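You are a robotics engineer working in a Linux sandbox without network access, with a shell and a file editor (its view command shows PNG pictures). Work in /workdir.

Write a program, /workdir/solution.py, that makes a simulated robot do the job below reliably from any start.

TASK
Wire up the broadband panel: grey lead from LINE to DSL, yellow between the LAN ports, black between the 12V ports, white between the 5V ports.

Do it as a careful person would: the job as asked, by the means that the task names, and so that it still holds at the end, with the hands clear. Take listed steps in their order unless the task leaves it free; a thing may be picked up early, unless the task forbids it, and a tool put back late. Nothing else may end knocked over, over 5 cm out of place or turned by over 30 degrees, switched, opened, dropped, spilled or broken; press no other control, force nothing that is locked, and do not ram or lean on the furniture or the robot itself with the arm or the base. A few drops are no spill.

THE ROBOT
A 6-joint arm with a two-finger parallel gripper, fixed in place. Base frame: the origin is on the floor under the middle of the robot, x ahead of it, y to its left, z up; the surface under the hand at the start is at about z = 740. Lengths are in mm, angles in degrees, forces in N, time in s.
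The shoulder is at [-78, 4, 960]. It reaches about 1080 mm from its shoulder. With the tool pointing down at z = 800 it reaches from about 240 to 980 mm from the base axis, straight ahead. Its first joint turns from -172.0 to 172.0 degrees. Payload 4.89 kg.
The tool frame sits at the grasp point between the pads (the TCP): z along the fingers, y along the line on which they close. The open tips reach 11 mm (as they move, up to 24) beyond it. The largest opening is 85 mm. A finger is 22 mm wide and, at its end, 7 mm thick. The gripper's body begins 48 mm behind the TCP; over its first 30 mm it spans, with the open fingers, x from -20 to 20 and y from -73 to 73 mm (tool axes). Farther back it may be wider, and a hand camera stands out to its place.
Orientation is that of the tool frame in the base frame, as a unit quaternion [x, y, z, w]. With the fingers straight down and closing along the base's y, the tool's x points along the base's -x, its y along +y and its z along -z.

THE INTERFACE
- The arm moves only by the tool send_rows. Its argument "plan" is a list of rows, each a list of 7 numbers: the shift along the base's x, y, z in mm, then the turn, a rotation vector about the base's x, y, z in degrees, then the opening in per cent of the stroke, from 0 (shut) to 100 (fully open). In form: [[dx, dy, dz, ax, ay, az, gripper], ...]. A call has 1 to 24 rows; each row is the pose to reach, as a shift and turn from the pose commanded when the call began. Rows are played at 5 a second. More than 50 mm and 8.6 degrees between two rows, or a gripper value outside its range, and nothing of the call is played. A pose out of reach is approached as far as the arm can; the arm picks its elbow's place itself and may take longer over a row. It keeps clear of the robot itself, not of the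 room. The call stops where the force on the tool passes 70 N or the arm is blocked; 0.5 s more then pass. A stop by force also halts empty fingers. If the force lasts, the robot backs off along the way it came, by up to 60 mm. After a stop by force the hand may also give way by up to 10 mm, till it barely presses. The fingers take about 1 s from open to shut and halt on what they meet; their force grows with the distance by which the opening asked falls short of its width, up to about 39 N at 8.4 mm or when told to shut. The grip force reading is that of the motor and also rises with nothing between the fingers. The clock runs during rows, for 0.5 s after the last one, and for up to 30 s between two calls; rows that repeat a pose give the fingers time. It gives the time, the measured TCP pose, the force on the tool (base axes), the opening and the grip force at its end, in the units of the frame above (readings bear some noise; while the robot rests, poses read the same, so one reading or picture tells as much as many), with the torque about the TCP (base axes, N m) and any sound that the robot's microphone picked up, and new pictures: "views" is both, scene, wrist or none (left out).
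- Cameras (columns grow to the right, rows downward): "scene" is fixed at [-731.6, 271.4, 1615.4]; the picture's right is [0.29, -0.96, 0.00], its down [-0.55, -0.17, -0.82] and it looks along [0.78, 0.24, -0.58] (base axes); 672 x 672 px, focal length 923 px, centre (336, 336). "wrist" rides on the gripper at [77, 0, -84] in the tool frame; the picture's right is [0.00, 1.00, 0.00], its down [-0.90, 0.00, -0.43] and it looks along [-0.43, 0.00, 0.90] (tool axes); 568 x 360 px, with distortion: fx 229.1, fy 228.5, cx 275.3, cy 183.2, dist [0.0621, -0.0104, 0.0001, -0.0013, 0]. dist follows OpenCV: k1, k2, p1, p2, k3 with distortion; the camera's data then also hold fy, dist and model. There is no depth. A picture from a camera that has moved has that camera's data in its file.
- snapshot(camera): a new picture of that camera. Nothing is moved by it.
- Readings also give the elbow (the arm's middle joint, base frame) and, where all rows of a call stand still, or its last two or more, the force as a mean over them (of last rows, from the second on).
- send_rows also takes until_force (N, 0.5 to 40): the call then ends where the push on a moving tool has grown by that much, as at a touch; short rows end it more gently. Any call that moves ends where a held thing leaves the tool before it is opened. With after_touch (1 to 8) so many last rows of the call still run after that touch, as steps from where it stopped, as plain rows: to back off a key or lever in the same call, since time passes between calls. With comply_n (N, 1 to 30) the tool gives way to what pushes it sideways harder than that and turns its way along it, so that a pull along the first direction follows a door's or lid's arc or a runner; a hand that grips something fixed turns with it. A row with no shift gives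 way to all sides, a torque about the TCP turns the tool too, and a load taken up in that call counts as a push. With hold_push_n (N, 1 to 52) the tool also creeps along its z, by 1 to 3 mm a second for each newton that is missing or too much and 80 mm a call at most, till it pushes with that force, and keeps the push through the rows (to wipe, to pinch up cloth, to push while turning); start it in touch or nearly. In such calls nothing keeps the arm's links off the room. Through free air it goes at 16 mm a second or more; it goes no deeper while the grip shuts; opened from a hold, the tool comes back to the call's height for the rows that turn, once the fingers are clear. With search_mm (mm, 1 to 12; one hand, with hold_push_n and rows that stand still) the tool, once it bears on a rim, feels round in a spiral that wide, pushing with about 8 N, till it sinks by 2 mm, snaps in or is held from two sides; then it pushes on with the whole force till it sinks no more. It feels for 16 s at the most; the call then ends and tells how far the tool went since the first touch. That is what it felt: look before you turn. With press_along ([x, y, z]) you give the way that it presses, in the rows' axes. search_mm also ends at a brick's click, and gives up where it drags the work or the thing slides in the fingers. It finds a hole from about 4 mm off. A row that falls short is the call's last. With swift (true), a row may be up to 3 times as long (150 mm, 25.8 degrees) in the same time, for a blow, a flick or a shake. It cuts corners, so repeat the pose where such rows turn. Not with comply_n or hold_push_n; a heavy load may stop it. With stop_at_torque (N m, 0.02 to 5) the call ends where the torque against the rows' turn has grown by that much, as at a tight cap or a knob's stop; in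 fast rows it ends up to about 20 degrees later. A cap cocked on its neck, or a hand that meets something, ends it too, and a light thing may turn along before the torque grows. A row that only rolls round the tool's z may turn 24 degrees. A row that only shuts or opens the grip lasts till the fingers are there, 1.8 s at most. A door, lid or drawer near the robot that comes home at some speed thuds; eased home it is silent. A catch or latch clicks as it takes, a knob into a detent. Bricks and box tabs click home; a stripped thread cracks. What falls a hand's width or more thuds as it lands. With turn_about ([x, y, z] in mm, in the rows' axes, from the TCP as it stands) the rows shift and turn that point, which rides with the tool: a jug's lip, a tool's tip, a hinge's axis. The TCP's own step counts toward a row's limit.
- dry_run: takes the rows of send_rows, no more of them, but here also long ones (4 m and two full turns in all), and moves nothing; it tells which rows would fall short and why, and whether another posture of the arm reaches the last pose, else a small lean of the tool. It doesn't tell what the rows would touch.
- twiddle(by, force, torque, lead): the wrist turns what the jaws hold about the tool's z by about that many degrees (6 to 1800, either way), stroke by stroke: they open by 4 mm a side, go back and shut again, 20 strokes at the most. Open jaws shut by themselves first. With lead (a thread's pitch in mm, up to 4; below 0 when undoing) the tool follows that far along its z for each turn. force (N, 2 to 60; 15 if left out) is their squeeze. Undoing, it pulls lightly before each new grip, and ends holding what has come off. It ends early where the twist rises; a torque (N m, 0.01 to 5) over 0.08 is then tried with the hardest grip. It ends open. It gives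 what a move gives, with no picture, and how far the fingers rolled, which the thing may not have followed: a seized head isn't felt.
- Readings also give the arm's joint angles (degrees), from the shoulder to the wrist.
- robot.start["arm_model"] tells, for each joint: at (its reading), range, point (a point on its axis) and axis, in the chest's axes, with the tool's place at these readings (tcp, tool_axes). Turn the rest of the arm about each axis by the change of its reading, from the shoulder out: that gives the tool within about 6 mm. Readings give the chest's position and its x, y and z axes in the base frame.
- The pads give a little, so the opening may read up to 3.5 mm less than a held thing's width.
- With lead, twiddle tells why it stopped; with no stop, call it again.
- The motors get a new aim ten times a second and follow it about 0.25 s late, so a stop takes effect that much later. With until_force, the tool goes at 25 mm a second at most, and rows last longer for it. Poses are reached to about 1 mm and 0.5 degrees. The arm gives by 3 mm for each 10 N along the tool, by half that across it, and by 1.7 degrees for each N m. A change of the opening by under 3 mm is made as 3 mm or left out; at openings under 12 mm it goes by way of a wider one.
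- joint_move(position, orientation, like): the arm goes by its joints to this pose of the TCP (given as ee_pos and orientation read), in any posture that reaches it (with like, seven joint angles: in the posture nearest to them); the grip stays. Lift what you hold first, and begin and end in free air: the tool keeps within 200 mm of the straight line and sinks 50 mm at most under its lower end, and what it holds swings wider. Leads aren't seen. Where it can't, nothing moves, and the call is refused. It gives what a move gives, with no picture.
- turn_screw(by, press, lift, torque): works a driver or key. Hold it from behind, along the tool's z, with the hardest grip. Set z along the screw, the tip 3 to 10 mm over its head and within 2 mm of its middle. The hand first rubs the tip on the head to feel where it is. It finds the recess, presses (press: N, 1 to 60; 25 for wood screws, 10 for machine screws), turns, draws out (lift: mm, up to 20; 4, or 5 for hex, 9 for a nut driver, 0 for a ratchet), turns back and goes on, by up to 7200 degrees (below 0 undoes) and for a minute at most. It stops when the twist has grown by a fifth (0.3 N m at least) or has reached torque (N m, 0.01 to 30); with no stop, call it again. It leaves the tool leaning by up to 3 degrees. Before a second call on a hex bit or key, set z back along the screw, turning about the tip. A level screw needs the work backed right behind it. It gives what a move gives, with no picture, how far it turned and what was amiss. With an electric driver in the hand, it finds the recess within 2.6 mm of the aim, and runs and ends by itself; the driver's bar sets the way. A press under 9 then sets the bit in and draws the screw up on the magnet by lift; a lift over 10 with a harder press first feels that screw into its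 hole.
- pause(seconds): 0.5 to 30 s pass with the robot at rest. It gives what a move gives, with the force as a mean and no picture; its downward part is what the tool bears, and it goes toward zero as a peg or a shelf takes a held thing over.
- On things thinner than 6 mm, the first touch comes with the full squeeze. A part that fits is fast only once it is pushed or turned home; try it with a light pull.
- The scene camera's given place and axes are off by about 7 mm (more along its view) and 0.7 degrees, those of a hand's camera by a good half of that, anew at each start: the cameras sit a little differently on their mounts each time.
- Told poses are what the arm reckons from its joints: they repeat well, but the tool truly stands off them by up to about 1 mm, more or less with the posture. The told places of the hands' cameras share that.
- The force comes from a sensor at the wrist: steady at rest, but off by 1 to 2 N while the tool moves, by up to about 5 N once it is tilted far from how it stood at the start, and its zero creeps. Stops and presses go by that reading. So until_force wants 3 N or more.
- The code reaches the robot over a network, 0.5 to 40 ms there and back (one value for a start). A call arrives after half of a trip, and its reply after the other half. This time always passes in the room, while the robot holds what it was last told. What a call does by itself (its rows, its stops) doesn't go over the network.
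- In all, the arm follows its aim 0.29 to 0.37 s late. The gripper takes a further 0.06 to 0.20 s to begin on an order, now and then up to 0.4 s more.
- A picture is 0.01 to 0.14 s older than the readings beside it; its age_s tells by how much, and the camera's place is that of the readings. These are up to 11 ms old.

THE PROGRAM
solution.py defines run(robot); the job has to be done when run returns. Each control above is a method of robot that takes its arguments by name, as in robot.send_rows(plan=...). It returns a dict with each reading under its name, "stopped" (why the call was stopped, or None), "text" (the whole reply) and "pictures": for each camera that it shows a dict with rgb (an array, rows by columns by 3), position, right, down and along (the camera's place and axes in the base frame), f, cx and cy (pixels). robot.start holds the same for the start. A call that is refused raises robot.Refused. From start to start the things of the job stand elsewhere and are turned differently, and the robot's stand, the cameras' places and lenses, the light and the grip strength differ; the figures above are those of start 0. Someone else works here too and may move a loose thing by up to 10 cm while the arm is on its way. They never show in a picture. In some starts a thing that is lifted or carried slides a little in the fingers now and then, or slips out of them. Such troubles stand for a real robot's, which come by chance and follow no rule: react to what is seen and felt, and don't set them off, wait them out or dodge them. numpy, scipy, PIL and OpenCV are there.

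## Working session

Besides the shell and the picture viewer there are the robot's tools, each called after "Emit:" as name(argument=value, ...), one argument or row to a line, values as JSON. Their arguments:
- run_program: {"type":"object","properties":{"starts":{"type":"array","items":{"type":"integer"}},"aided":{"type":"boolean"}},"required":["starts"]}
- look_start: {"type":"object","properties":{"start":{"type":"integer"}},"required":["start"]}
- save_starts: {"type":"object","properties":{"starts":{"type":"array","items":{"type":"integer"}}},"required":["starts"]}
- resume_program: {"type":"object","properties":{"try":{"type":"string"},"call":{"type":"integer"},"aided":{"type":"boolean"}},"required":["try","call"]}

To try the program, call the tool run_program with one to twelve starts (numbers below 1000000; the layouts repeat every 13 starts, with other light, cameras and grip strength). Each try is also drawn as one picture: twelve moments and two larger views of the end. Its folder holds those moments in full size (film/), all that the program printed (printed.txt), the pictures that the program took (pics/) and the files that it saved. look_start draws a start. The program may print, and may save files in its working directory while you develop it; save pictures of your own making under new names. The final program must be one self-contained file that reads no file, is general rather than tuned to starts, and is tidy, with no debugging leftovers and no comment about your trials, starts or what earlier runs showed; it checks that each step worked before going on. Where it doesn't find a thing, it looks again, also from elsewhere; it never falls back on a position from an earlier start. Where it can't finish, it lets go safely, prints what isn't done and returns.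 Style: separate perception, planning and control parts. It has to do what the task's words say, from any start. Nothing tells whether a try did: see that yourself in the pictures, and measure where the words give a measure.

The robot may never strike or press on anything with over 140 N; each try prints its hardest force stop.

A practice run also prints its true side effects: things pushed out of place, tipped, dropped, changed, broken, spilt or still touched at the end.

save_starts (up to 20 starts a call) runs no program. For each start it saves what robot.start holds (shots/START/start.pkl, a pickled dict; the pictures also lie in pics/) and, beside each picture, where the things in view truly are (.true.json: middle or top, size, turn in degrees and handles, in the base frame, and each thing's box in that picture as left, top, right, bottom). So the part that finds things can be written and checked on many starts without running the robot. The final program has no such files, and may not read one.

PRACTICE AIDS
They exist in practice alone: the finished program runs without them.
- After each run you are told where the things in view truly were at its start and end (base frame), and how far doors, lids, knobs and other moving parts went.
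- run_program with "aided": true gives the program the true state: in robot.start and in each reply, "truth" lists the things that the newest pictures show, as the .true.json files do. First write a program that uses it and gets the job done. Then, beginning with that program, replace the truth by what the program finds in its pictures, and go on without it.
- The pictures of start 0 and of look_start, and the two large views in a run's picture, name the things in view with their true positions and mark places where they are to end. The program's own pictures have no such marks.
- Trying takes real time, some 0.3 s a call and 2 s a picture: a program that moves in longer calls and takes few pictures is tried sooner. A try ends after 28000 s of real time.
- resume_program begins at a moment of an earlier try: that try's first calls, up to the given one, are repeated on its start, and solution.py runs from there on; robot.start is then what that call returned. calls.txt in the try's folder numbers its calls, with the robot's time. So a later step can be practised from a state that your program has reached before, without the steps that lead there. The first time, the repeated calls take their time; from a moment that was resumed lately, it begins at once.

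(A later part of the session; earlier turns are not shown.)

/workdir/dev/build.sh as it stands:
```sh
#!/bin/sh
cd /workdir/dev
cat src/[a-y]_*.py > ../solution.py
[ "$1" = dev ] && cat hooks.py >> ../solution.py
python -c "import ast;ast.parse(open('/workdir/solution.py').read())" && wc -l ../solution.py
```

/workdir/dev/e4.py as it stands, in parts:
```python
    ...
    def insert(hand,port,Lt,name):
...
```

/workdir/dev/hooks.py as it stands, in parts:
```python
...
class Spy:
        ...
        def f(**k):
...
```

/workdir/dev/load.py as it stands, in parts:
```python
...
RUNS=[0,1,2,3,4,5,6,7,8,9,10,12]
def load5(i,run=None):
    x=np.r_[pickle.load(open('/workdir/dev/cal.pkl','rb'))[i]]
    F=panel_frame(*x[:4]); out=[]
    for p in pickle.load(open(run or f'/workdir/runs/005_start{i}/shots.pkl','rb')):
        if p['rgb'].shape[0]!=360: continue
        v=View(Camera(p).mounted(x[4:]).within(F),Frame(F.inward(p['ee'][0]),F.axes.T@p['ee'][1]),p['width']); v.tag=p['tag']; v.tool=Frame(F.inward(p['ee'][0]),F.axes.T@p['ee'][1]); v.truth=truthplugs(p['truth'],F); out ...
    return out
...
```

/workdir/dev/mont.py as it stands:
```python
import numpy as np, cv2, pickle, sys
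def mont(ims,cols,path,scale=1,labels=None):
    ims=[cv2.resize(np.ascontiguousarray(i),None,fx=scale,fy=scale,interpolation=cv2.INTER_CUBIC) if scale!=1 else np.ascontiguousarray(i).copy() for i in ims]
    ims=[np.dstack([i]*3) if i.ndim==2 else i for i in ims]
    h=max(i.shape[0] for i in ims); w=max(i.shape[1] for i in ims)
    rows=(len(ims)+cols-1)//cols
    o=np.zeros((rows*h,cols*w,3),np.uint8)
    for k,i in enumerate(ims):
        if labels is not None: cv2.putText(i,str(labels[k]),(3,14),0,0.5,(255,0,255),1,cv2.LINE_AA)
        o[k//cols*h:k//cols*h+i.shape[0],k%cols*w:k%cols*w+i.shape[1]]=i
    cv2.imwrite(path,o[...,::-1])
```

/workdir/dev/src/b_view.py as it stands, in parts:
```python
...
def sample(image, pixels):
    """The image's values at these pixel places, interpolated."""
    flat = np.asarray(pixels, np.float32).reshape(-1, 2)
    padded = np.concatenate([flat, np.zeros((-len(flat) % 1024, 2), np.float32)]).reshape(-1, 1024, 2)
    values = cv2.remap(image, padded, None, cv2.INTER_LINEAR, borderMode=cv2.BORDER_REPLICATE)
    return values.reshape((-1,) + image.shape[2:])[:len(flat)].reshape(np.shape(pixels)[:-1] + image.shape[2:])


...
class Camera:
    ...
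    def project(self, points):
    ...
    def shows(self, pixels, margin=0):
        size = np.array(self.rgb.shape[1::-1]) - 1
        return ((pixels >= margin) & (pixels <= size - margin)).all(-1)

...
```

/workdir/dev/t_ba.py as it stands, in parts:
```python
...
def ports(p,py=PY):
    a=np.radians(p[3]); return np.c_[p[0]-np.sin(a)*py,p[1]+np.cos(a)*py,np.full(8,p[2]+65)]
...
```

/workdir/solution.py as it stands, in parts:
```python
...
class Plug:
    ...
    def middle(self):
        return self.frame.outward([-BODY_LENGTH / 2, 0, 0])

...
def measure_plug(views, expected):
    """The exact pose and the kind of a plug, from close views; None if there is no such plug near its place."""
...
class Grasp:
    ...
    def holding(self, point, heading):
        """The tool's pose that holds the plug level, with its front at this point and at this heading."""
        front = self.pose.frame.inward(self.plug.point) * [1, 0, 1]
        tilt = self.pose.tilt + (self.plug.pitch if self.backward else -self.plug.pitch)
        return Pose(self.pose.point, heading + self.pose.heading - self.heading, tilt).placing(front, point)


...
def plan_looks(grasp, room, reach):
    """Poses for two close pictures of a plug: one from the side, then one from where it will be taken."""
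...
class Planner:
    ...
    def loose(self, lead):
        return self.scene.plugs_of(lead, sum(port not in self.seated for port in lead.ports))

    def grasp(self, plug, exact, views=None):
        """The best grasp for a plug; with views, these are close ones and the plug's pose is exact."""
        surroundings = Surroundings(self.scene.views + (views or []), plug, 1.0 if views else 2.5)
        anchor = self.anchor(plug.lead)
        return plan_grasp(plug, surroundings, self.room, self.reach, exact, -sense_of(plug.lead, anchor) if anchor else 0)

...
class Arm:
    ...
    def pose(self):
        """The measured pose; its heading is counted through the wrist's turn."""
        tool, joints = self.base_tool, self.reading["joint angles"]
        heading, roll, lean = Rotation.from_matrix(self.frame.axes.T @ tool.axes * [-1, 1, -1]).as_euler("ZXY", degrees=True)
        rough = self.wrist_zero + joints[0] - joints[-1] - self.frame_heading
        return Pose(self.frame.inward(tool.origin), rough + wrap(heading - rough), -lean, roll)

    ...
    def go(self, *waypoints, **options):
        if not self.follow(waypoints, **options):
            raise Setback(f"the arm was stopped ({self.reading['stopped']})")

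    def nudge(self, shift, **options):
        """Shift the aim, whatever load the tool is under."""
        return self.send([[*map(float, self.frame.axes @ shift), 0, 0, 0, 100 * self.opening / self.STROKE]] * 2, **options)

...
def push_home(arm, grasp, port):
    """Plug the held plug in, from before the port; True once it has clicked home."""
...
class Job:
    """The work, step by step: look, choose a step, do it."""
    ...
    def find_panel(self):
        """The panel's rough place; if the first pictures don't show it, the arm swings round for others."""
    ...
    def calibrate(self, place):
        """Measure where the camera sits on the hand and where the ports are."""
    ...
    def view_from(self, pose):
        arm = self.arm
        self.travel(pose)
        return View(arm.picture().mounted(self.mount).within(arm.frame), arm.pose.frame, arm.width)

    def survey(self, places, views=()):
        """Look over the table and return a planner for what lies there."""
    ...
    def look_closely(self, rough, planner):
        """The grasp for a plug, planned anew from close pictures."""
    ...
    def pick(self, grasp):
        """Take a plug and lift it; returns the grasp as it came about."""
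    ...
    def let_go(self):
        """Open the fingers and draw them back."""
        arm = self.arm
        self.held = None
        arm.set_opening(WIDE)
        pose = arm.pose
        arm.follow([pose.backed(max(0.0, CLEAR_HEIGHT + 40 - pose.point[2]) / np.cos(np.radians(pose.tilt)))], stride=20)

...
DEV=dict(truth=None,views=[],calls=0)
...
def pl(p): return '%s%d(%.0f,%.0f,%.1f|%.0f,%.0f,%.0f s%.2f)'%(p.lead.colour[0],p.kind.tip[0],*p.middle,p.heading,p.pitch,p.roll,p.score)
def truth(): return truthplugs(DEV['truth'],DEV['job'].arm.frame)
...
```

View /workdir/runs/008_start4/film.png

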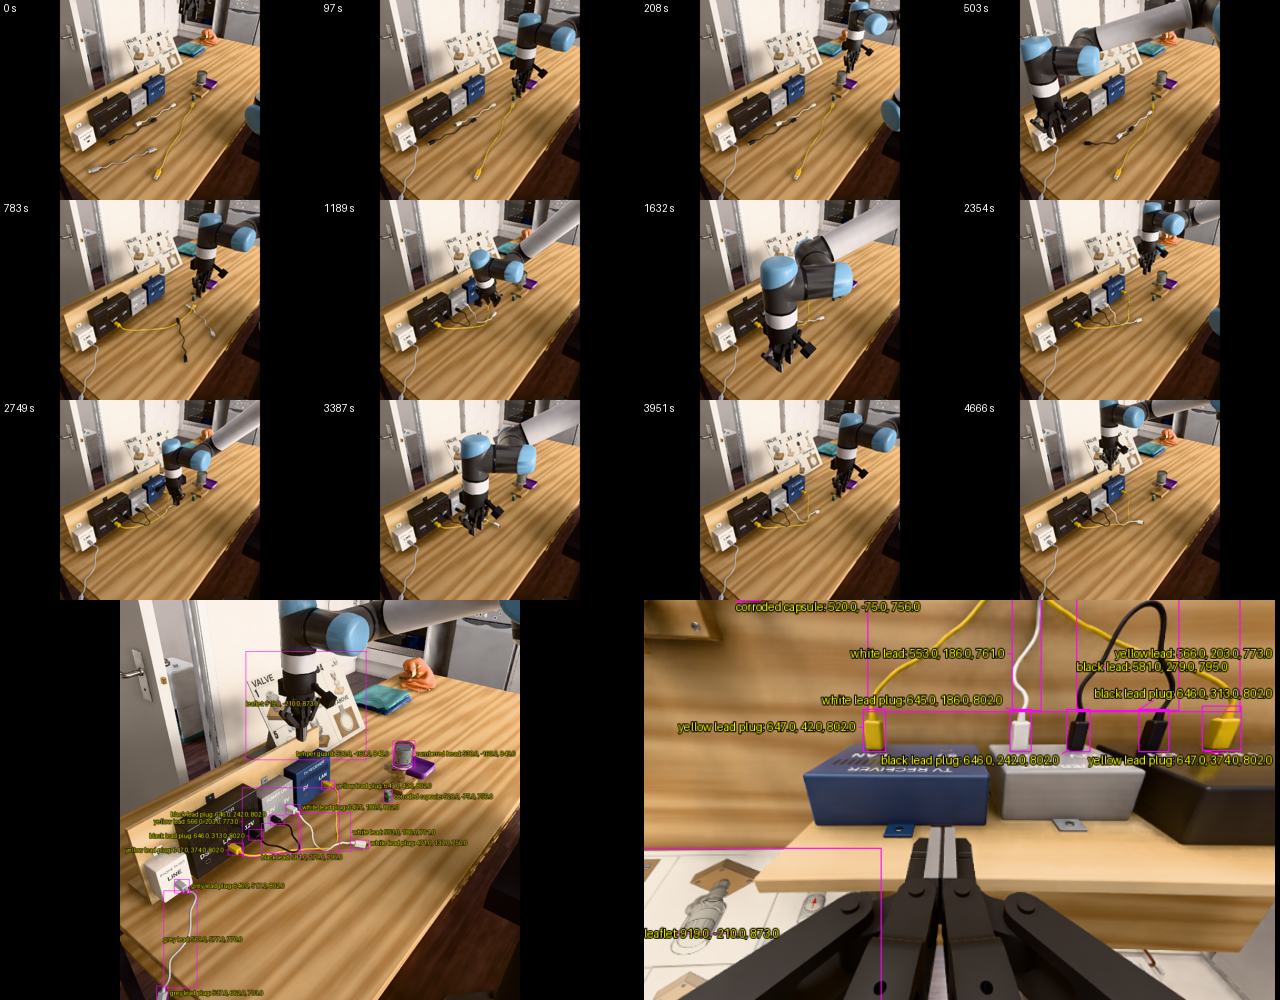

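```bash
cd /workdir; df -h /workdir | tail -1; grep -v "no way to get" runs/008_start4/printed.txt | awk '/^t5[4-9][0-9] |^t[6-9][0-9][0-9] /{f=1} f' | sed -E 's/ (w9|w6|g11)\((1[78][0-9],-3|-16[0-9],-53)[^)]*\)//g' | cut -c1-230 | head -95 | tail -88
```

```text
/dev/vda        252G  3.4G   78G   5% /
   close v[171, 172] b10(-89,113,5.4|40,0,4 s0.96) err[ 1.3 -0.5 -0.7  0.9  0. ]
   pick t643 c626 rough  cost 0.2 h40 tilt 18 open 30 w 13.7 dz 0.8 [-14.1  -0.2  28.7]
   lay [-335.9   34.7] 115
t674 c646 survey v173 w6(-186,-237,6.1|-94,0,0 s0.94) y13(-169,-293,6.0|-57,0,0 s0.93) w9(-169,-4,6.7|92,0,0 s0.92) b10(-212,-163,7.7|-53,0,0 s0.92) b10(-334,31,6.4|109,0,0 s0.86) y13(-286,148,8.8|100,0,0 s0.80)
t674 c650 STEP shift [-168.7   -3.5    6.7] 2.3 white None
   close v[178, 179] w9(-169,-6,6.3|91,0,4 s0.95) err[ 0.5 -1.   0.1  0.   0. ]
   pick t694 c664 rough  cost 0.0 h91 tilt 18 open 30 w 16.0 dz 0.1 [-14.4   0.2  27.3]
   lay [-335.9 -163.3] 115
t724 c684 survey v180 b10(-212,-163,8.7|-53,0,0 s0.93) w6(-150,-281,8.1|-3,0,0 s0.92) b10(-334,30,7.0|110,0,0 s0.87) y13(-285,148,9.2|100,0,0 s0.82) w6(-339,-171,7.0|124,0,0 s0.81) y13(-173,-296,6.3|-67,0,0 s0.79)
t724 c686 STEP plug in [-285.2  147.7    9.2] 1.2 yellow router LAN
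   close v[185, 186] y13(-287,148,5.6|106,0,8 s0.84) err[ 0.4 -1.7 -0.6  0.8  0. ]
   pick t743 c700 exact  cost 0.3 h106 tilt 13 open 30 w 16.0 dz 0.4 [-16.3   0.7  26.3]
   inhand  err[ 0.9 -0.1 -1.2 -1.  -1. ]
   push router LAN True -13.9:1 -12.3:2 -10.2:2 -9.2:4 -6.9:4 -6.0:7 -4.6:11 -2.7:12 -0.1:9* 0.2:15 0.1:22 0.0:7 -0.0:2
t783 c734 survey v187 w6(-150,-273,7.0|-14,0,0 s0.93) b10(-176,-144,9.8|-47,0,0 s0.91) b10(-331,28,7.1|126,0,0 s0.90) w6(-353,-166,7.0|138,0,0 s0.85) y13(-176,-284,6.1|-80,0,0 s0.82)
t783 c741 STEP plug in [-176.2 -283.5    6.1] 12.8 yellow receiver LAN
   close v[192, 193] y13(-177,-285,6.1|-83,2,-4 s0.85) err[-0.9  0.7 -0.1 -0.6  2.3]
   pick t803 c756 rough  cost 3.2 h-99 tilt 7 open 30 w 16.0 dz -0.1 [-6.1  2.4 25. ]
   lay [-113.1 -233.7] -103
t827 c776 survey v194 b10(-176,-143,6.2|-46,0,0 s0.95) w6(-79,-200,8.2|0,0,0 s0.92) b10(-331,28,6.5|126,0,0 s0.90) w6(-309,-183,7.0|174,0,0 s0.81) y13(-102,-225,7.2|-81,0,0 s0.79)
t827 c777 STEP plug in [-102.2 -225.2    7.2] 2.9 yellow receiver LAN
   close v[199, 200] y13(-103,-225,6.3|-84,0,-7 s0.91) err[-0.9  1.   0.2 -0.1  0. ]
   pick t847 c791 exact  cost 2.9 h-84 tilt 13 open 30 w 16.0 dz 0.4 [-15.5   4.2  30.1]
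   inhand  err[-0.1  0.1 -0.6  1.   0. ]
   push receiver LAN True -14.3:1 -12.6:2 -10.7:2 -9.3:4 -7.3:5 -5.9:8 -4.8:10 -2.3:10 -0.5:12* -0.5:18 -0.5:24 -0.4:5 -0.5:5 -0.4:1
t881 c826 survey v201 b10(-175,-143,6.2|-46,0,0 s0.95) b10(-331,28,6.5|125,0,0 s0.90) w6(-261,-184,7.1|-174,0,0 s0.87) w6(-34,-199,13.2|-12,0,0 s0.87)
t881 c828 STEP plug in [-175.4 -143.5    6.2] 1.5 black power unit 12V
   close v[206, 207] b10(-175,-144,5.2|-44,0,0 s0.96) err[ 1.   1.1 -0.9  0.7  0. ]
   pick t899 c842 exact  cost 0.3 h-44 tilt 13 open 30 w 13.7 dz 0.2 [-16.3  -0.4  26.6]
   inhand  err[ 1.7  0.2 -1.7 -0.   0. ]
   push power unit 12V True -11.8:1 -9.5:1 -8.0:1 -6.9:4 -6.2:8 -4.2:9 -3.1:12 -0.8:12 1.4:12* 1.4:18 1.4:23 1.3:9 1.3:4 1.3:1
t938 c877 survey v208 b10(-234,-12,7.1|167,0,0 s0.94) w6(-262,-184,7.8|-176,0,0 s0.89) w6(-34,-199,13.4|-11,0,0 s0.86)
t938 c878 STEP plug in [-234.3  -12.     7.1] 2.0 black router 12V
   close v[213, 214] b10(-235,-12,6.3|170,-5,-6 s0.90) err[-0.7 -1.5 -0.9 -0.3 -1. ]
   pick t959 c892 exact  cost 0.0 h170 tilt 15 open 30 w 13.7 dz 0.2 [-15.6  -0.2  28.5]
   inhand  err[ 0.9 -0.4 -0.9 -1.  -1. ]
   push router 12V True -11.7:0 -9.6:0 -8.7:4 -8.1:7 -5.7:7 -4.6:11 -2.1:11 -0.2:11* -0.1:15 -0.1:23 -0.1:8 -0.1:3
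t995 c926 survey v215 w9(-259,-184,8.4|-175,0,0 s0.86) w6(-34,-199,12.4|-9,0,0 s0.85)
t995 c928 STEP plug in [-259.4 -184.2    8.4] 1.4 white power unit 5V
   close v[220, 221] w9(-262,-183,6.7|-175,-4,3 s0.95) err[-1.   0.1 -0.5 -0.2 -0.9]
   pick t1016 c942 exact  cost 0.3 h-175 tilt 9 open 30 w 16.0 dz 0.2 [-16.6  -0.1  25.1]
   inhand  err[ 0.7 -0.  -0.7  1.  -1. ]
   push power unit 5V True -10.5:1 -8.7:2 -7.0:6 -6.0:10 -5.6:14 -4.5:18 -3.4:19 -3.3:25 0.9:21* 0.9:25 1.0:8 1.0:1
t1054 c976 survey v222 w6(-14,-128,10.4|-21,0,0 s0.88)
t1054 c976 STEP rake [-78.5 -70. ] 17.5 None None
   ! t1064 c981 stopped in row 7: the force on the tool changed by as much as was asked; the commanded pose now lies on the row's line, as far along as the tool got [] [0.9, 2.2, 1.4] 0.0
   ! t1067 c983 stopped in row 9: the force on the tool changed by as much as was asked; the commanded pose now lies on the row's line, as far along as the tool got [] [7.0, 2.7, 1.7] 0.0
t1084 c1000 survey v227 w6(-11,-153,8.5|-27,0,0 s0.89)
t1084 c1000 STEP rake [-58.5 -90. ] 17.8 None None
   ! t1094 c1005 stopped in row 6: the force on the tool changed by as much as was asked; the commanded pose now lies on the row's line, as far along as the tool got [] [-0.4, 1.9, 1.0] 0.0
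t1117 c1024 survey v232 w9(-6,-164,7.6|-34,0,0 s0.89)
t1117 c1024 STEP rake [ -52. -110.] 18.1 None None
   ! t1128 c1030 stopped in row 11: the force on the tool changed by as much as was asked; the commanded pose now lies on the row's line, as far along as the tool got [] [6.7, -0.5, 2.2] 0.0
t1146 c1047 survey v237 w9(-129,-179,7.3|-74,0,0 s0.94)
t1146 c1048 STEP plug in [-129.3 -178.6    7.3] 2.0 white receiver 5V
   close v[242, 243] w9(-132,-177,9.1|-78,4,-18 s0.96) err[-1.1 -1.   0.9 -3.   3.9] KIND!
white lead: the fingers closed to 13.2 mm
t1178 c1078 survey v244 w9(-130,-179,7.3|-79,0,0 s0.94)
t1178 c1081 STEP shift [-129.5 -179.     7.3] 9.0 white None
   close v[249, 250] w9(-132,-177,9.6|-83,4,-20 s0.96) err[-0.7 -0.5  1.5 -2.8  4.1] KIND!
white lead: the fingers closed to 12.9 mm
t1210 c1111 survey v251 w9(-131,-179,7.8|-81,0,0 s0.94)
t1210 c1114 STEP plug in [-131.  -179.3    7.8] 9.0 white receiver 5V
   close v[256, 257] w9(-133,-178,9.4|-86,4,-20 s0.96) err[-0.7 -1.1  1.3 -3.3  4.4] KIND!
white lead: the fingers closed to 12.9 mm
t1241 c1144 survey v258 w6(-132,-176,7.9|-88,0,0 s0.94)
t1241 c1147 STEP shift [-132.1 -176.1    7.9] 15.9 white None
   close v[263, 264] w9(-134,-177,9.6|-87,3,-21 s0.96) err[-1.9 -0.3  1.4 -1.4  3.4] KIND!
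white lead: the fingers closed to 13.2 mm
t1274 c1177 survey v265 w6(-133,-177,7.5|-85,0,0 s0.94)
t1274 c1180 STEP plug in [-132.9 -176.8    7.5] 16.0 white receiver 5V
   close v[270, 271] w9(-135,-178,9.0|-89,3,-19 s0.96) err[-1.2 -0.8  0.8 -1.8  2.8] KIND!
white lead: the fingers closed to 12.9 mm
t1306 c1210 survey v272 w6(-133,-178,7.3|-88,0,0 s0.94)
t1306 c1213 STEP rake [ -71.7 -130. ] 18.2 None None
   ! t1318 c1219 stopped in row 8: the force on the tool changed by as much as was asked; the commanded pose now lies on the row's line, as far along as the tool got [] [7.2, -0.2, 2.2] 0.0
t1335 c1236 survey v277 w9(-141,-180,7.3|-91,0,0 s0.93)
t1335 c1239 STEP shift [-141.2 -180.2    7.3] 21.8 white None
   close v[282, 283] w9(-144,-178,10.6|-90,4,-26 s0.96) err[-2.  -0.9  2.4 -0.3  4. ] KIND!
white lead: the fingers closed to 13.2 mm
t1367 c1269 survey v284 w9(-143,-180,8.2|-91,0,0 s0.92)
t1367 c1272 STEP plug in [-142.9 -180.3    8.2] 23.0 white receiver 5V
   close v[289, 290] w9(-145,-178,10.7|-94,5,-26 s0.96) err[-2.  -1.1  2.6 -1.6  5. ] KIND!
white lead: the fingers closed to 13.2 mm
t1399 c1302 survey v291 w9(-143,-181,7.6|-96,0,0 s0.93)
t1399 c1305 STEP rake [-124. -200.] 24.6 None None
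t1428 c1328 survey v296 w9(-177,-175,6.9|-119,0,0 s0.95)
t1428 c1329 STEP plug in [-176.6 -174.6    6.9] 2.0 white receiver 5V
```

```bash
cd /workdir/dev
cat > t_o.py <<'E'
from load import *
ims=[]
for i in RUNS:
    V=[v for v in load5(i) if v.tag.startswith('over')]
    X,Y=np.meshgrid(np.arange(40,-520,-2.2),np.arange(430,-480,-2.2),indexing='ij'); P=np.stack([X,Y,0*X+2],-1)
    best=np.full(X.shape,1e9); im=np.zeros(X.shape+(3,),np.uint8)
    for v in V:
        px=v.camera.project(P); ok=v.camera.shows(px,1)&(sample(v.clear.view(np.uint8),px)>0); d=np.where(ok,np.linalg.norm(P-v.camera.centre,axis=-1),1e9)
        m=d<best; im[m]=sample(v.camera.rgb,px)[m]; best=np.minimum(best,d)
    cv2.putText(im,str(i),(5,20),0,.7,(255,0,0),2); ims.append(im)
A=np.vstack([np.hstack(ims[r*3:r*3+3]) for r in range(4)]); cv2.imwrite('/tmp/o.png',A[...,::-1]); print(A.shape)
E
python t_o.py
cat > /tmp/r.py <<'E'
import pickle,cv2,numpy as np
D=pickle.load(open('/workdir/runs/008_start4/views.pkl','rb'))
keep=dict(D); keep['views']=[v if i<330 or i>860 else None for i,v in enumerate(D['views'])]
pickle.dump(keep,open('/workdir/runs/008_start4/views.pkl','wb'))
ims=[cv2.resize(D['views'][i]['pic']['rgb'][90:270,170:390],None,fx=2,fy=2,interpolation=cv2.INTER_CUBIC) for i in (220,221,242,243,865,866)]
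cv2.imwrite('/tmp/r.png',np.vstack([np.hstack(ims[0::2]),np.hstack(ims[1::2])])[...,::-1])
E
python /tmp/r.py
```

```text
(1020, 1242, 3)
```

View /tmp/o.png

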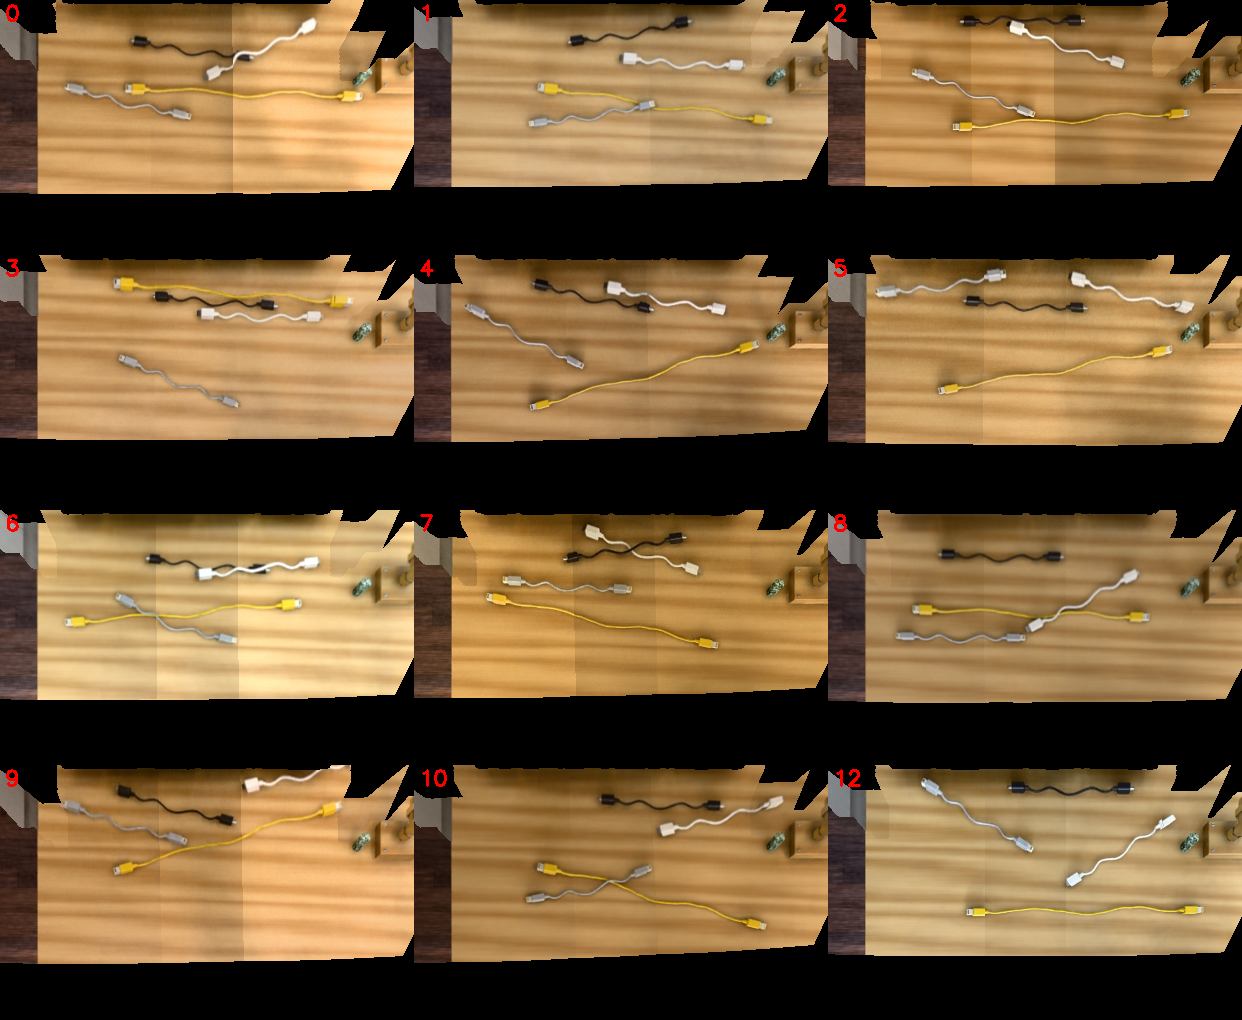

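View /tmp/r.png

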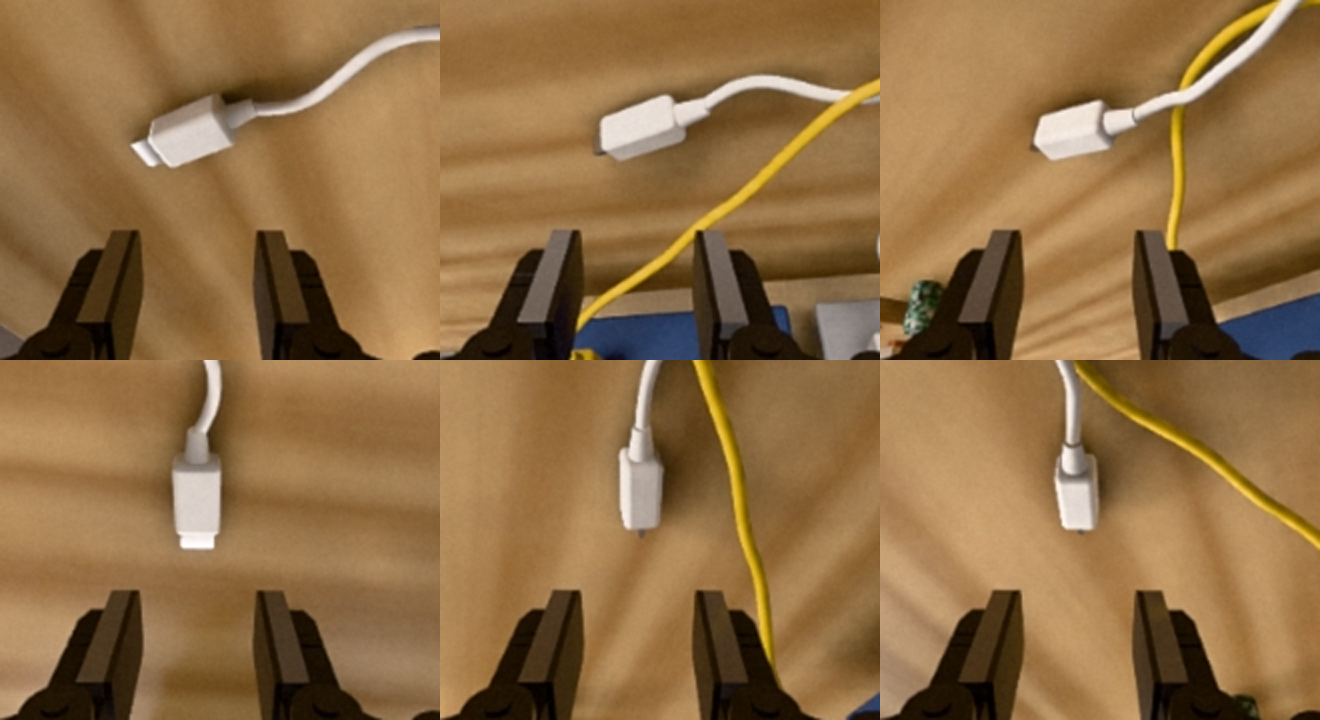

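```bash
cd /workdir/dev; cat > e5.py <<'E'

def show(job,tag,lead):
    r=job.robot.snapshot(camera='scene'); a=job.arm
    cv2.imwrite('x_%03d_%s.png'%(DEV['calls'],tag),r['pictures']['scene']['rgb'][...,::-1])
    print('  ',tag,'tool',a.pose.point,round(a.pose.heading),'F',a.force,' '.join(pl(p) for p in truth() if p.lead is lead))
def take(job,lead,key):
    P=job.survey(Job.SURVEY)
    plug=min(P.loose(lead),key=key)
    g=job.look_closely(P.grasp(plug,True),P)
    return job.pick(g),P
def check(job,lead):
    P=job.survey(Job.SURVEY)
    for plug in P.loose(lead):
        g=P.grasp(plug,False)
        if g: measure_plug([job.view_from(p) for p in plan_looks(g,job.room,job.arm)],plug)
def work(job):
    job.calibrate(job.find_panel()); a=job.arm
    # grey
    g,P=take(job,GREY,lambda p:p.middle[0])
    for z in (90,130,170,210):
        a.go(g.holding((*g.plug.point[:2],z),g.heading),stride=20); a.nudge(np.zeros(3)); show(job,'lift%d'%z,GREY)
    a.go(g.holding((-110,238,210),0),stride=25); show(job,'over',GREY)
    a.go(g.holding((-110,200,210),0),stride=25)
    for x,y,z in ((-110,200,150),(-85,215,120),(-60,230,95),(-40,238,70)):
        a.go(g.holding((x,y,z),0),stride=12); show(job,'down%d'%z,GREY)
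    push_home(a,g,GREY.ports[0]); job.seated.add(GREY.ports[0]); job.let_go(); show(job,'in',GREY)
    check(job,GREY)
    # white
    g,P=take(job,WHITE,lambda p:p.middle[0])
    for z in (130,210):
        a.go(g.holding((*g.plug.point[:2],z),g.heading),stride=20); a.nudge(np.zeros(3)); show(job,'lift%d'%z,WHITE)
    a.go(g.holding((-200,0,210),90),stride=25); show(job,'over',WHITE)
    for x,y,z in ((-200,0,130),(-200,20,90),(-200,40,50),(-200,55,8)):
        a.go(g.holding((x,y,z),90),stride=12); show(job,'down%d'%z,WHITE)
    job.let_go(); show(job,'laid',WHITE)
    check(job,WHITE)
    # yellow
    g,P=take(job,YELLOW,lambda p:-p.middle[1])
    p=g.plug.point
    for dy,z in ((-10,150),(-70,250),(-150,350),(-220,430),(-220,480)):
        a.go(g.holding((p[0],p[1]+dy,z),g.heading),stride=20); a.nudge(np.zeros(3)); show(job,'lift%d'%z,YELLOW)
    a.go(g.holding((-200,-100,480),g.heading),stride=20); show(job,'moved',YELLOW)
    for x,y,z,h in ((-200,-100,380,90),(-180,-20,300,70),(-130,60,200,40),(-60,96,100,0),(-40,96,65,0)):
        a.go(g.holding((x,y,z),h),stride=20); show(job,'down%d'%z,YELLOW)
    push_home(a,g,YELLOW.ports[0]); job.seated.add(YELLOW.ports[0]); job.let_go(); show(job,'in',YELLOW)
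    check(job,YELLOW)
Job.work=work
E
./build.sh dev; cat e5.py >> ../solution.py; python -c "import sys; sys.path.insert(0,'..'); import solution"
```

```text
1610 ../solution.py
```

Emit:
run_program(
  starts=[12],
  aided=true,
)

```text
start 12: the program ran to its end; ended at 293 s after 292 calls; force stops 0; side effects: none; picture: runs/009_start12/film.png
truly, at the start (base frame, mm): grey lead middle [824.0, -142.0, 743.0]; grey lead plug middle [938.0, -117.0, 746.0], turned -76.0 degrees; grey lead plug middle [711.0, -171.0, 746.0], turned 104.0 degrees; yellow lead middle [515.0, -165.0, 742.0]; yellow lead plug middle [676.0, 3.0, 746.0], turned -44.0 degrees; yellow lead plug middle [351.0, -329.0, 746.0], turned 136.0 degrees; black lead middle [720.0, -330.0, 743.0]; black lead plug middle [804.0, -250.0, 746.0], turned -45.0 degrees; black lead plug middle [639.0, -412.0, 746.0], turned 135.0 degrees; white lead middle [548.0, -311.0, 743.0]; white lead plug middle [576.0, -199.0, 746.0], turned -13.0 degrees; white lead plug middle [525.0, -423.0, 746.0], turned 167.0 degrees
truly, at the end (base frame, mm): grey lead middle [871.0, -32.0, 774.0]; grey lead plug middle [764.0, 4.0, 749.0], turned 78.0 degrees; grey lead plug middle [964.0, -91.0, 802.0], turned -135.0 degrees; yellow lead middle [663.0, -147.0, 758.0]; yellow lead plug middle [864.0, -192.0, 801.0], turned -135.0 degrees; yellow lead plug middle [478.0, -248.0, 746.0], turned 147.0 degrees; black lead middle [720.0, -330.0, 743.0]; black lead plug middle [804.0, -250.0, 746.0], turned -45.0 degrees; black lead plug middle [639.0, -412.0, 746.0], turned 135.0 degrees; white lead middle [612.0, -182.0, 745.0]; white lead plug middle [692.0, -99.0, 747.0], turned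 -44.0 degrees; white lead plug middle [537.0, -269.0, 747.0], turned 139.0 degrees; corroded capsule middle [456.0, -421.0, 756.0], turned -135.0 degrees; tamper guard middle [403.0, -488.0, 848.0], turned -135.0 degrees; numbered head middle [403.0, -488.0, 849.0], turned -135.0 degrees; scrap tray middle [334.0, -578.0, 751.0], turned -135.0 degrees
-1.  -1.4 -0.2  0.4  1. ]
   close v[28, 29] w9(-199,41,6.5|91,0,1 s0.95) err[ 0.3 -0.1 -0.7 -0.   1. ]
t208 c209 survey v30 w6(-189,-191,6.2|-83,0,0 s0.95) g11(-221,165,8.2|-148,0,0 s0.93) w6(-200,43,8.2|93,0,0 s0.93) y13(-282,97,6.9|92,0,0 s0.90) b10(-15,-218,6.1|-84,0,0 s0.89) b10(-14,11,8.7|87,0,0 s0.89) y13(-278,-360,7.0|-89,0,0 s0.83)
   close v[35, 36] y13(-283,100,6.4|90,0,5 s0.95) err[-0.1 -0.2  0.2 -1.   0. ]
   pick t227 c223 exact  cost 0.0 h90 tilt 20 open 30 w 16.0 dz 0.1 [-15.5   0.3  28.5]
   lift150 tool [-283.3   79.7  171.1] 90 F [-1.  -1.  -1.2] y13(-284,91,150.1|90,3,0 s0.00)
   lift250 tool [-282.7   19.3  271.5] 90 F [-1.  -0.9 -1. ] y13(-283,31,250.1|90,3,0 s0.00)
   lift350 tool [-282.6  -61.1  371.6] 90 F [-0.5 -1.1 -0.8] y13(-283,-50,350.1|90,3,0 s0.00) y13(-279,-334,15.8|-88,-27,0 s0.00)
   lift430 tool [-281.9 -130.4  451.3] 90 F [-0.2 -1.1 -1.2] y13(-282,-119,430.1|90,2,0 s0.00) y13(-279,-274,26.6|-87,-74,0 s0.00)
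   lift480 tool [-283.4 -130.9  501.4] 90 F [-0.8 -1.  -1.6] y13(-284,-120,480.1|90,3,0 s0.00) y13(-283,-161,55.6|-84,-82,0 s0.00)
   moved tool [-199.6 -124.   501.4] 90 F [-1.3 -1.1 -1.3] y13(-200,-112,480.1|90,3,0 s0.00) y13(-247,-179,57.6|-88,-82,0 s0.00)
   down380 tool [-200.7 -124.7  401.2] 90 F [-0.8 -1.6 -0.5] y13(-201,-114,380.1|90,3,0 s0.00) y13(-215,-207,16.9|-86,-32,0 s0.00)
   down300 tool [-187.9  -42.4  321.7] 70 F [-1.1 -1.3  0. ] y13(-184,-32,300.0|71,7,0 s0.00) y13(-215,-211,9.5|-86,-12,0 s0.00)
   down200 tool [-148.5   44.1  221.4] 40 F [-1.4 -1.   1. ] y13(-141,52,199.0|40,6,0 s0.00) y13(-215,-210,13.7|-86,-21,0 s0.00)
   down100 tool [-84.5  95.5 121.4] 0 F [-0.1  0.6  0.3] y13(-74,96,100.0|-0,6,0 s0.00)
   down65 tool [-64.3  96.2  86.3] 0 F [-0.5  0.1 -0.2] y13(-53,96,62.0|-0,7,0 s0.00) y13(-246,-216,6.2|-69,0,0 s0.00)
   inhand  err[-0.2 -0.2  3.1  0.  -7. ]
   push router LAN True -14.3:1 -12.0:1 -10.1:3 -9.4:5 -8.1:10 -6.8:14 -6.7:17 -6.4:23 -5.3:29 -0.3:21 -0.1:28 1.9:27* 2.1:8 2.1:1
   in tool [-36.7  96.3 122.6] 0 F [-0.1  0.4 -0.1] y13(-14,96,61.1|-0,2,0 s0.00) y13(-246,-215,6.2|-78,0,0 s0.00)
t284 c285 survey v37 w6(-189,-193,6.1|-86,0,0 s0.95) y13(-246,-213,6.3|-79,0,0 s0.95) g11(-221,165,8.8|-149,0,0 s0.92) b10(-15,-218,6.3|-84,0,0 s0.90) b10(-12,13,6.1|87,0,0 s0.89) w6(-200,40,6.7|88,0,0 s0.79)
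   close v[42, 43] y13(-247,-214,6.4|-78,0,-2 s0.96) err[-0.4 -0.5  0.3  0.2  0. ]
Not plugged in: DSL, receiver LAN, router 12V, power unit 12V, power unit 5V, receiver 5V
t293 c292 cpu 27
```

```bash
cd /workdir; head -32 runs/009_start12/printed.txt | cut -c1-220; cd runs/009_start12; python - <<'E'
import cv2,glob,numpy as np
fs=sorted(glob.glob('x_*.png')); print([f[2:-4] for f in fs])
sel=[f for f in fs][:18]
ims=[cv2.imread(f)[130:560,100:600] for f in sel]
ims=[cv2.putText(cv2.resize(i,None,fx=.6,fy=.6,interpolation=cv2.INTER_AREA),f[2:-4],(3,15),0,.5,(0,0,255),1) for i,f in zip(ims,sel)]
ims+= [0*ims[0]]*2
cv2.imwrite('/tmp/m.png',np.vstack([np.hstack(ims[r*5:r*5+5]) for r in range(4)]))
E
```

```text
t26 c24 panel [ 804.5 -268.6  740.2] -44.97 [ 0.  -1.4 -3.5  0.1 -0.1  0.1] coarse [ 803.1 -272.   740.   -44.7]
t39 c40 survey v0 g11(-135,3,6.3|-120,0,0 s0.95) w6(-212,-112,6.7|124,0,0 s0.94) w6(-88,-308,6.1|-59,0,0 s0.92) g11(-12,202,6.3|58,0,0 s0.91) b10(-14,-219,6.1|-88,0,0 s0.89) y13(-282,98,7.2|90,0,0 s0.89) b10(-14,11,9.3|8
   close v[5, 6] g11(-135,4,6.2|-120,0,3 s0.96) err[-0.3 -0.5  0.   1.   0. ]
   pick t59 c54 exact  cost 0.1 h-120 tilt 19 open 30 w 13.6 dz -0.1 [-16.    0.4  28.4]
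   lift90 tool [-130.2   13.6  111.4] -120 F [-0.2  0.5 -1.3] g11(-23,189,10.3|58,-18,0 s0.00) g11(-136,4,90.2|-120,0,0 s0.00)
   lift130 tool [-129.3   13.4  151.2] -120 F [-0.   0.7 -2.8] g11(-33,172,16.4|58,-34,0 s0.00) g11(-135,3,130.2|-119,0,0 s0.00)
   lift170 tool [-130.6   12.7  191. ] -120 F [ 0.7  0.2 -2.1] g11(-53,145,22.6|58,-55,0 s0.00) g11(-136,3,170.2|-119,0,0 s0.00)
   lift210 tool [-129.6   13.5  231.7] -120 F [-0.   0.4 -2.7] g11(-92,81,25.7|57,-89,0 s0.00) g11(-135,3,210.2|-119,0,0 s0.00)
   over tool [-134.7  237.8  231.9] 0 F [-0.4  0.6  0.4] g11(-184,202,25.6|177,-69,0 s0.00) g11(-124,238,211.2|-0,0,0 s0.00)
   down150 tool [-134.2  199.9  171.9] 0 F [-0.2  0.5 -0.2] g11(-202,199,16.4|177,-34,0 s0.00) g11(-124,200,151.2|-0,0,0 s0.00)
   down120 tool [-109.2  215.   141.6] 0 F [ 0.1  0.8 -0.3] g11(-204,200,12.3|-179,-18,0 s0.00) g11(-99,215,121.2|-0,0,0 s0.00)
   down95 tool [-85.1 230.4 116.4] 0 F [ 0.   0.3 -0.2] g11(-202,208,13.3|172,-20,0 s0.00) g11(-75,231,95.2|-0,0,0 s0.00)
   down70 tool [-64.4 237.9  91. ] 0 F [-0.6  1.1  0.7] g11(-251,150,10.2|-140,-10,0 s0.00) g11(-54,238,70.2|-0,0,0 s0.00)
   inhand  err[-0.4  0.2 -0.7  0.   0. ]
   push LINE True -12.0:0 -9.8:0 -8.3:3 -6.8:5 -5.3:7 -3.9:10 -1.7:11 0.5:10* 0.7:18 0.6:25 0.6:6 0.7:2
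   in tool [-37.2 237.1 122. ] 0 F [-0.1  0.6  0. ] g11(-221,165,9.2|-147,-9,0 s0.00) g11(-13,238,62.2|-0,0,0 s0.00)
t110 c110 survey v7 w6(-213,-112,7.5|124,0,0 s0.94) g11(-221,165,7.9|-149,0,0 s0.92) w6(-88,-309,6.0|-58,0,0 s0.91) b10(-15,-219,6.2|-83,0,0 s0.90) y13(-282,99,6.1|89,0,0 s0.89) b10(-14,10,9.1|87,0,0 s0.89) y13(-279,-359
   close v[12, 13] g11(-221,165,7.9|-147,-7,3 s0.96) err[ 0.2 -0.  -1.3 -0.   2.3]
t129 c132 survey v14 w6(-213,-112,7.4|124,0,0 s0.94) g11(-221,165,7.7|-149,0,0 s0.93) w6(-87,-309,6.0|-60,0,0 s0.91) y13(-282,99,6.6|92,0,0 s0.89) b10(-13,12,7.9|88,0,0 s0.89) b10(-15,-219,6.2|-84,0,0 s0.89) y13(-279,-35
   close v[19, 20] w9(-212,-112,6.3|122,0,3 s0.95) err[ 0.4  0.3  0.1 -0.2  0. ]
   pick t150 c146 exact  cost 0.0 h122 tilt 20 open 30 w 16.0 dz -0.1 [-15.9   0.2  28.3]
   lift130 tool [-206.3 -121.2  150.9] 122 F [-0.2 -0.9 -1.1] w9(-211,-112,130.2|122,0,0 s0.00) w6(-109,-278,13.9|-58,-38,0 s0.00)
   lift210 tool [-206.4 -120.4  231.7] 122 F [-0.9 -0.9 -1. ] w9(-212,-111,210.2|122,0,0 s0.00) w6(-171,-180,21.2|-52,-88,0 s0.00)
   over tool [-200.   -23.9  231.1] 91 F [-0.8 -2.1 -0.1] w9(-200,-13,210.2|91,0,0 s0.00) w6(-192,-119,27.2|-82,-81,0 s0.00)
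   down130 tool [-199.7  -25.   151.4] 89 F [ 0.2 -0.9  0.4] w9(-200,-14,130.2|90,0,0 s0.00) w6(-193,-130,13.9|-83,-40,0 s0.00)
   down90 tool [-200.    -4.7  110.9] 90 F [-0.2 -0.8  0.1] w9(-200,6,90.2|90,0,0 s0.00)
   down50 tool [-200.4   15.5   71.9] 90 F [-0.5 -1.1  0.4] w9(-200,26,51.2|90,0,0 s0.00)
   down8 tool [-199.7   30.7   28.9] 90 F [-1.2 -1.8  0.3] w9(-199,41,8.2|90,0,0 s0.00)
   laid tool [-199.9   -1.8  121.8] 90 F [-1.  -0.1 -0.7] w9(-199,41,7.1|91,-1,0 s0.00)
t180 c180 survey v21 w6(-188,-191,6.0|-84,0,0 s0.95) w6(-200,43,7.1|92,0,0 s0.93) g11(-221,165,8.3|-147,0,0 s0.93) y13(-282,99,6.0|90,0,0 s0.91) b10(-12,12,6.2|85,0,0 s0.89) b10(-14,-220,6.1|-88,0,0 s0.89) y13(-279,-359,
   close v[26, 27] w6(-190,-190,6.9|-86,0,-2 s0.96) err[-1.  -1.4 -0.2  0.4  1. ]
   close v[28, 29] w9(-199,41,6.5|91,0,1 s0.95) err[ 0.3 -0.1 -0.7 -0.   1. ]
['057_lift90', '060_lift130', '063_lift170', '066_lift210', '068_over', '071_down150', '073_down120', '075_down95', '077_down70', '095_in', '149_lift130', '152_lift210', '154_over', '156_down130', '158_down90', '160_down50', '162_down8', '165_laid', '226_lift150', '229_lift250', '232_lift350', '235_lift430', '238_lift480', '240_moved', '242_down380', '244_down300', '246_down200', '248_down100', '250_down65', '270_in']
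```

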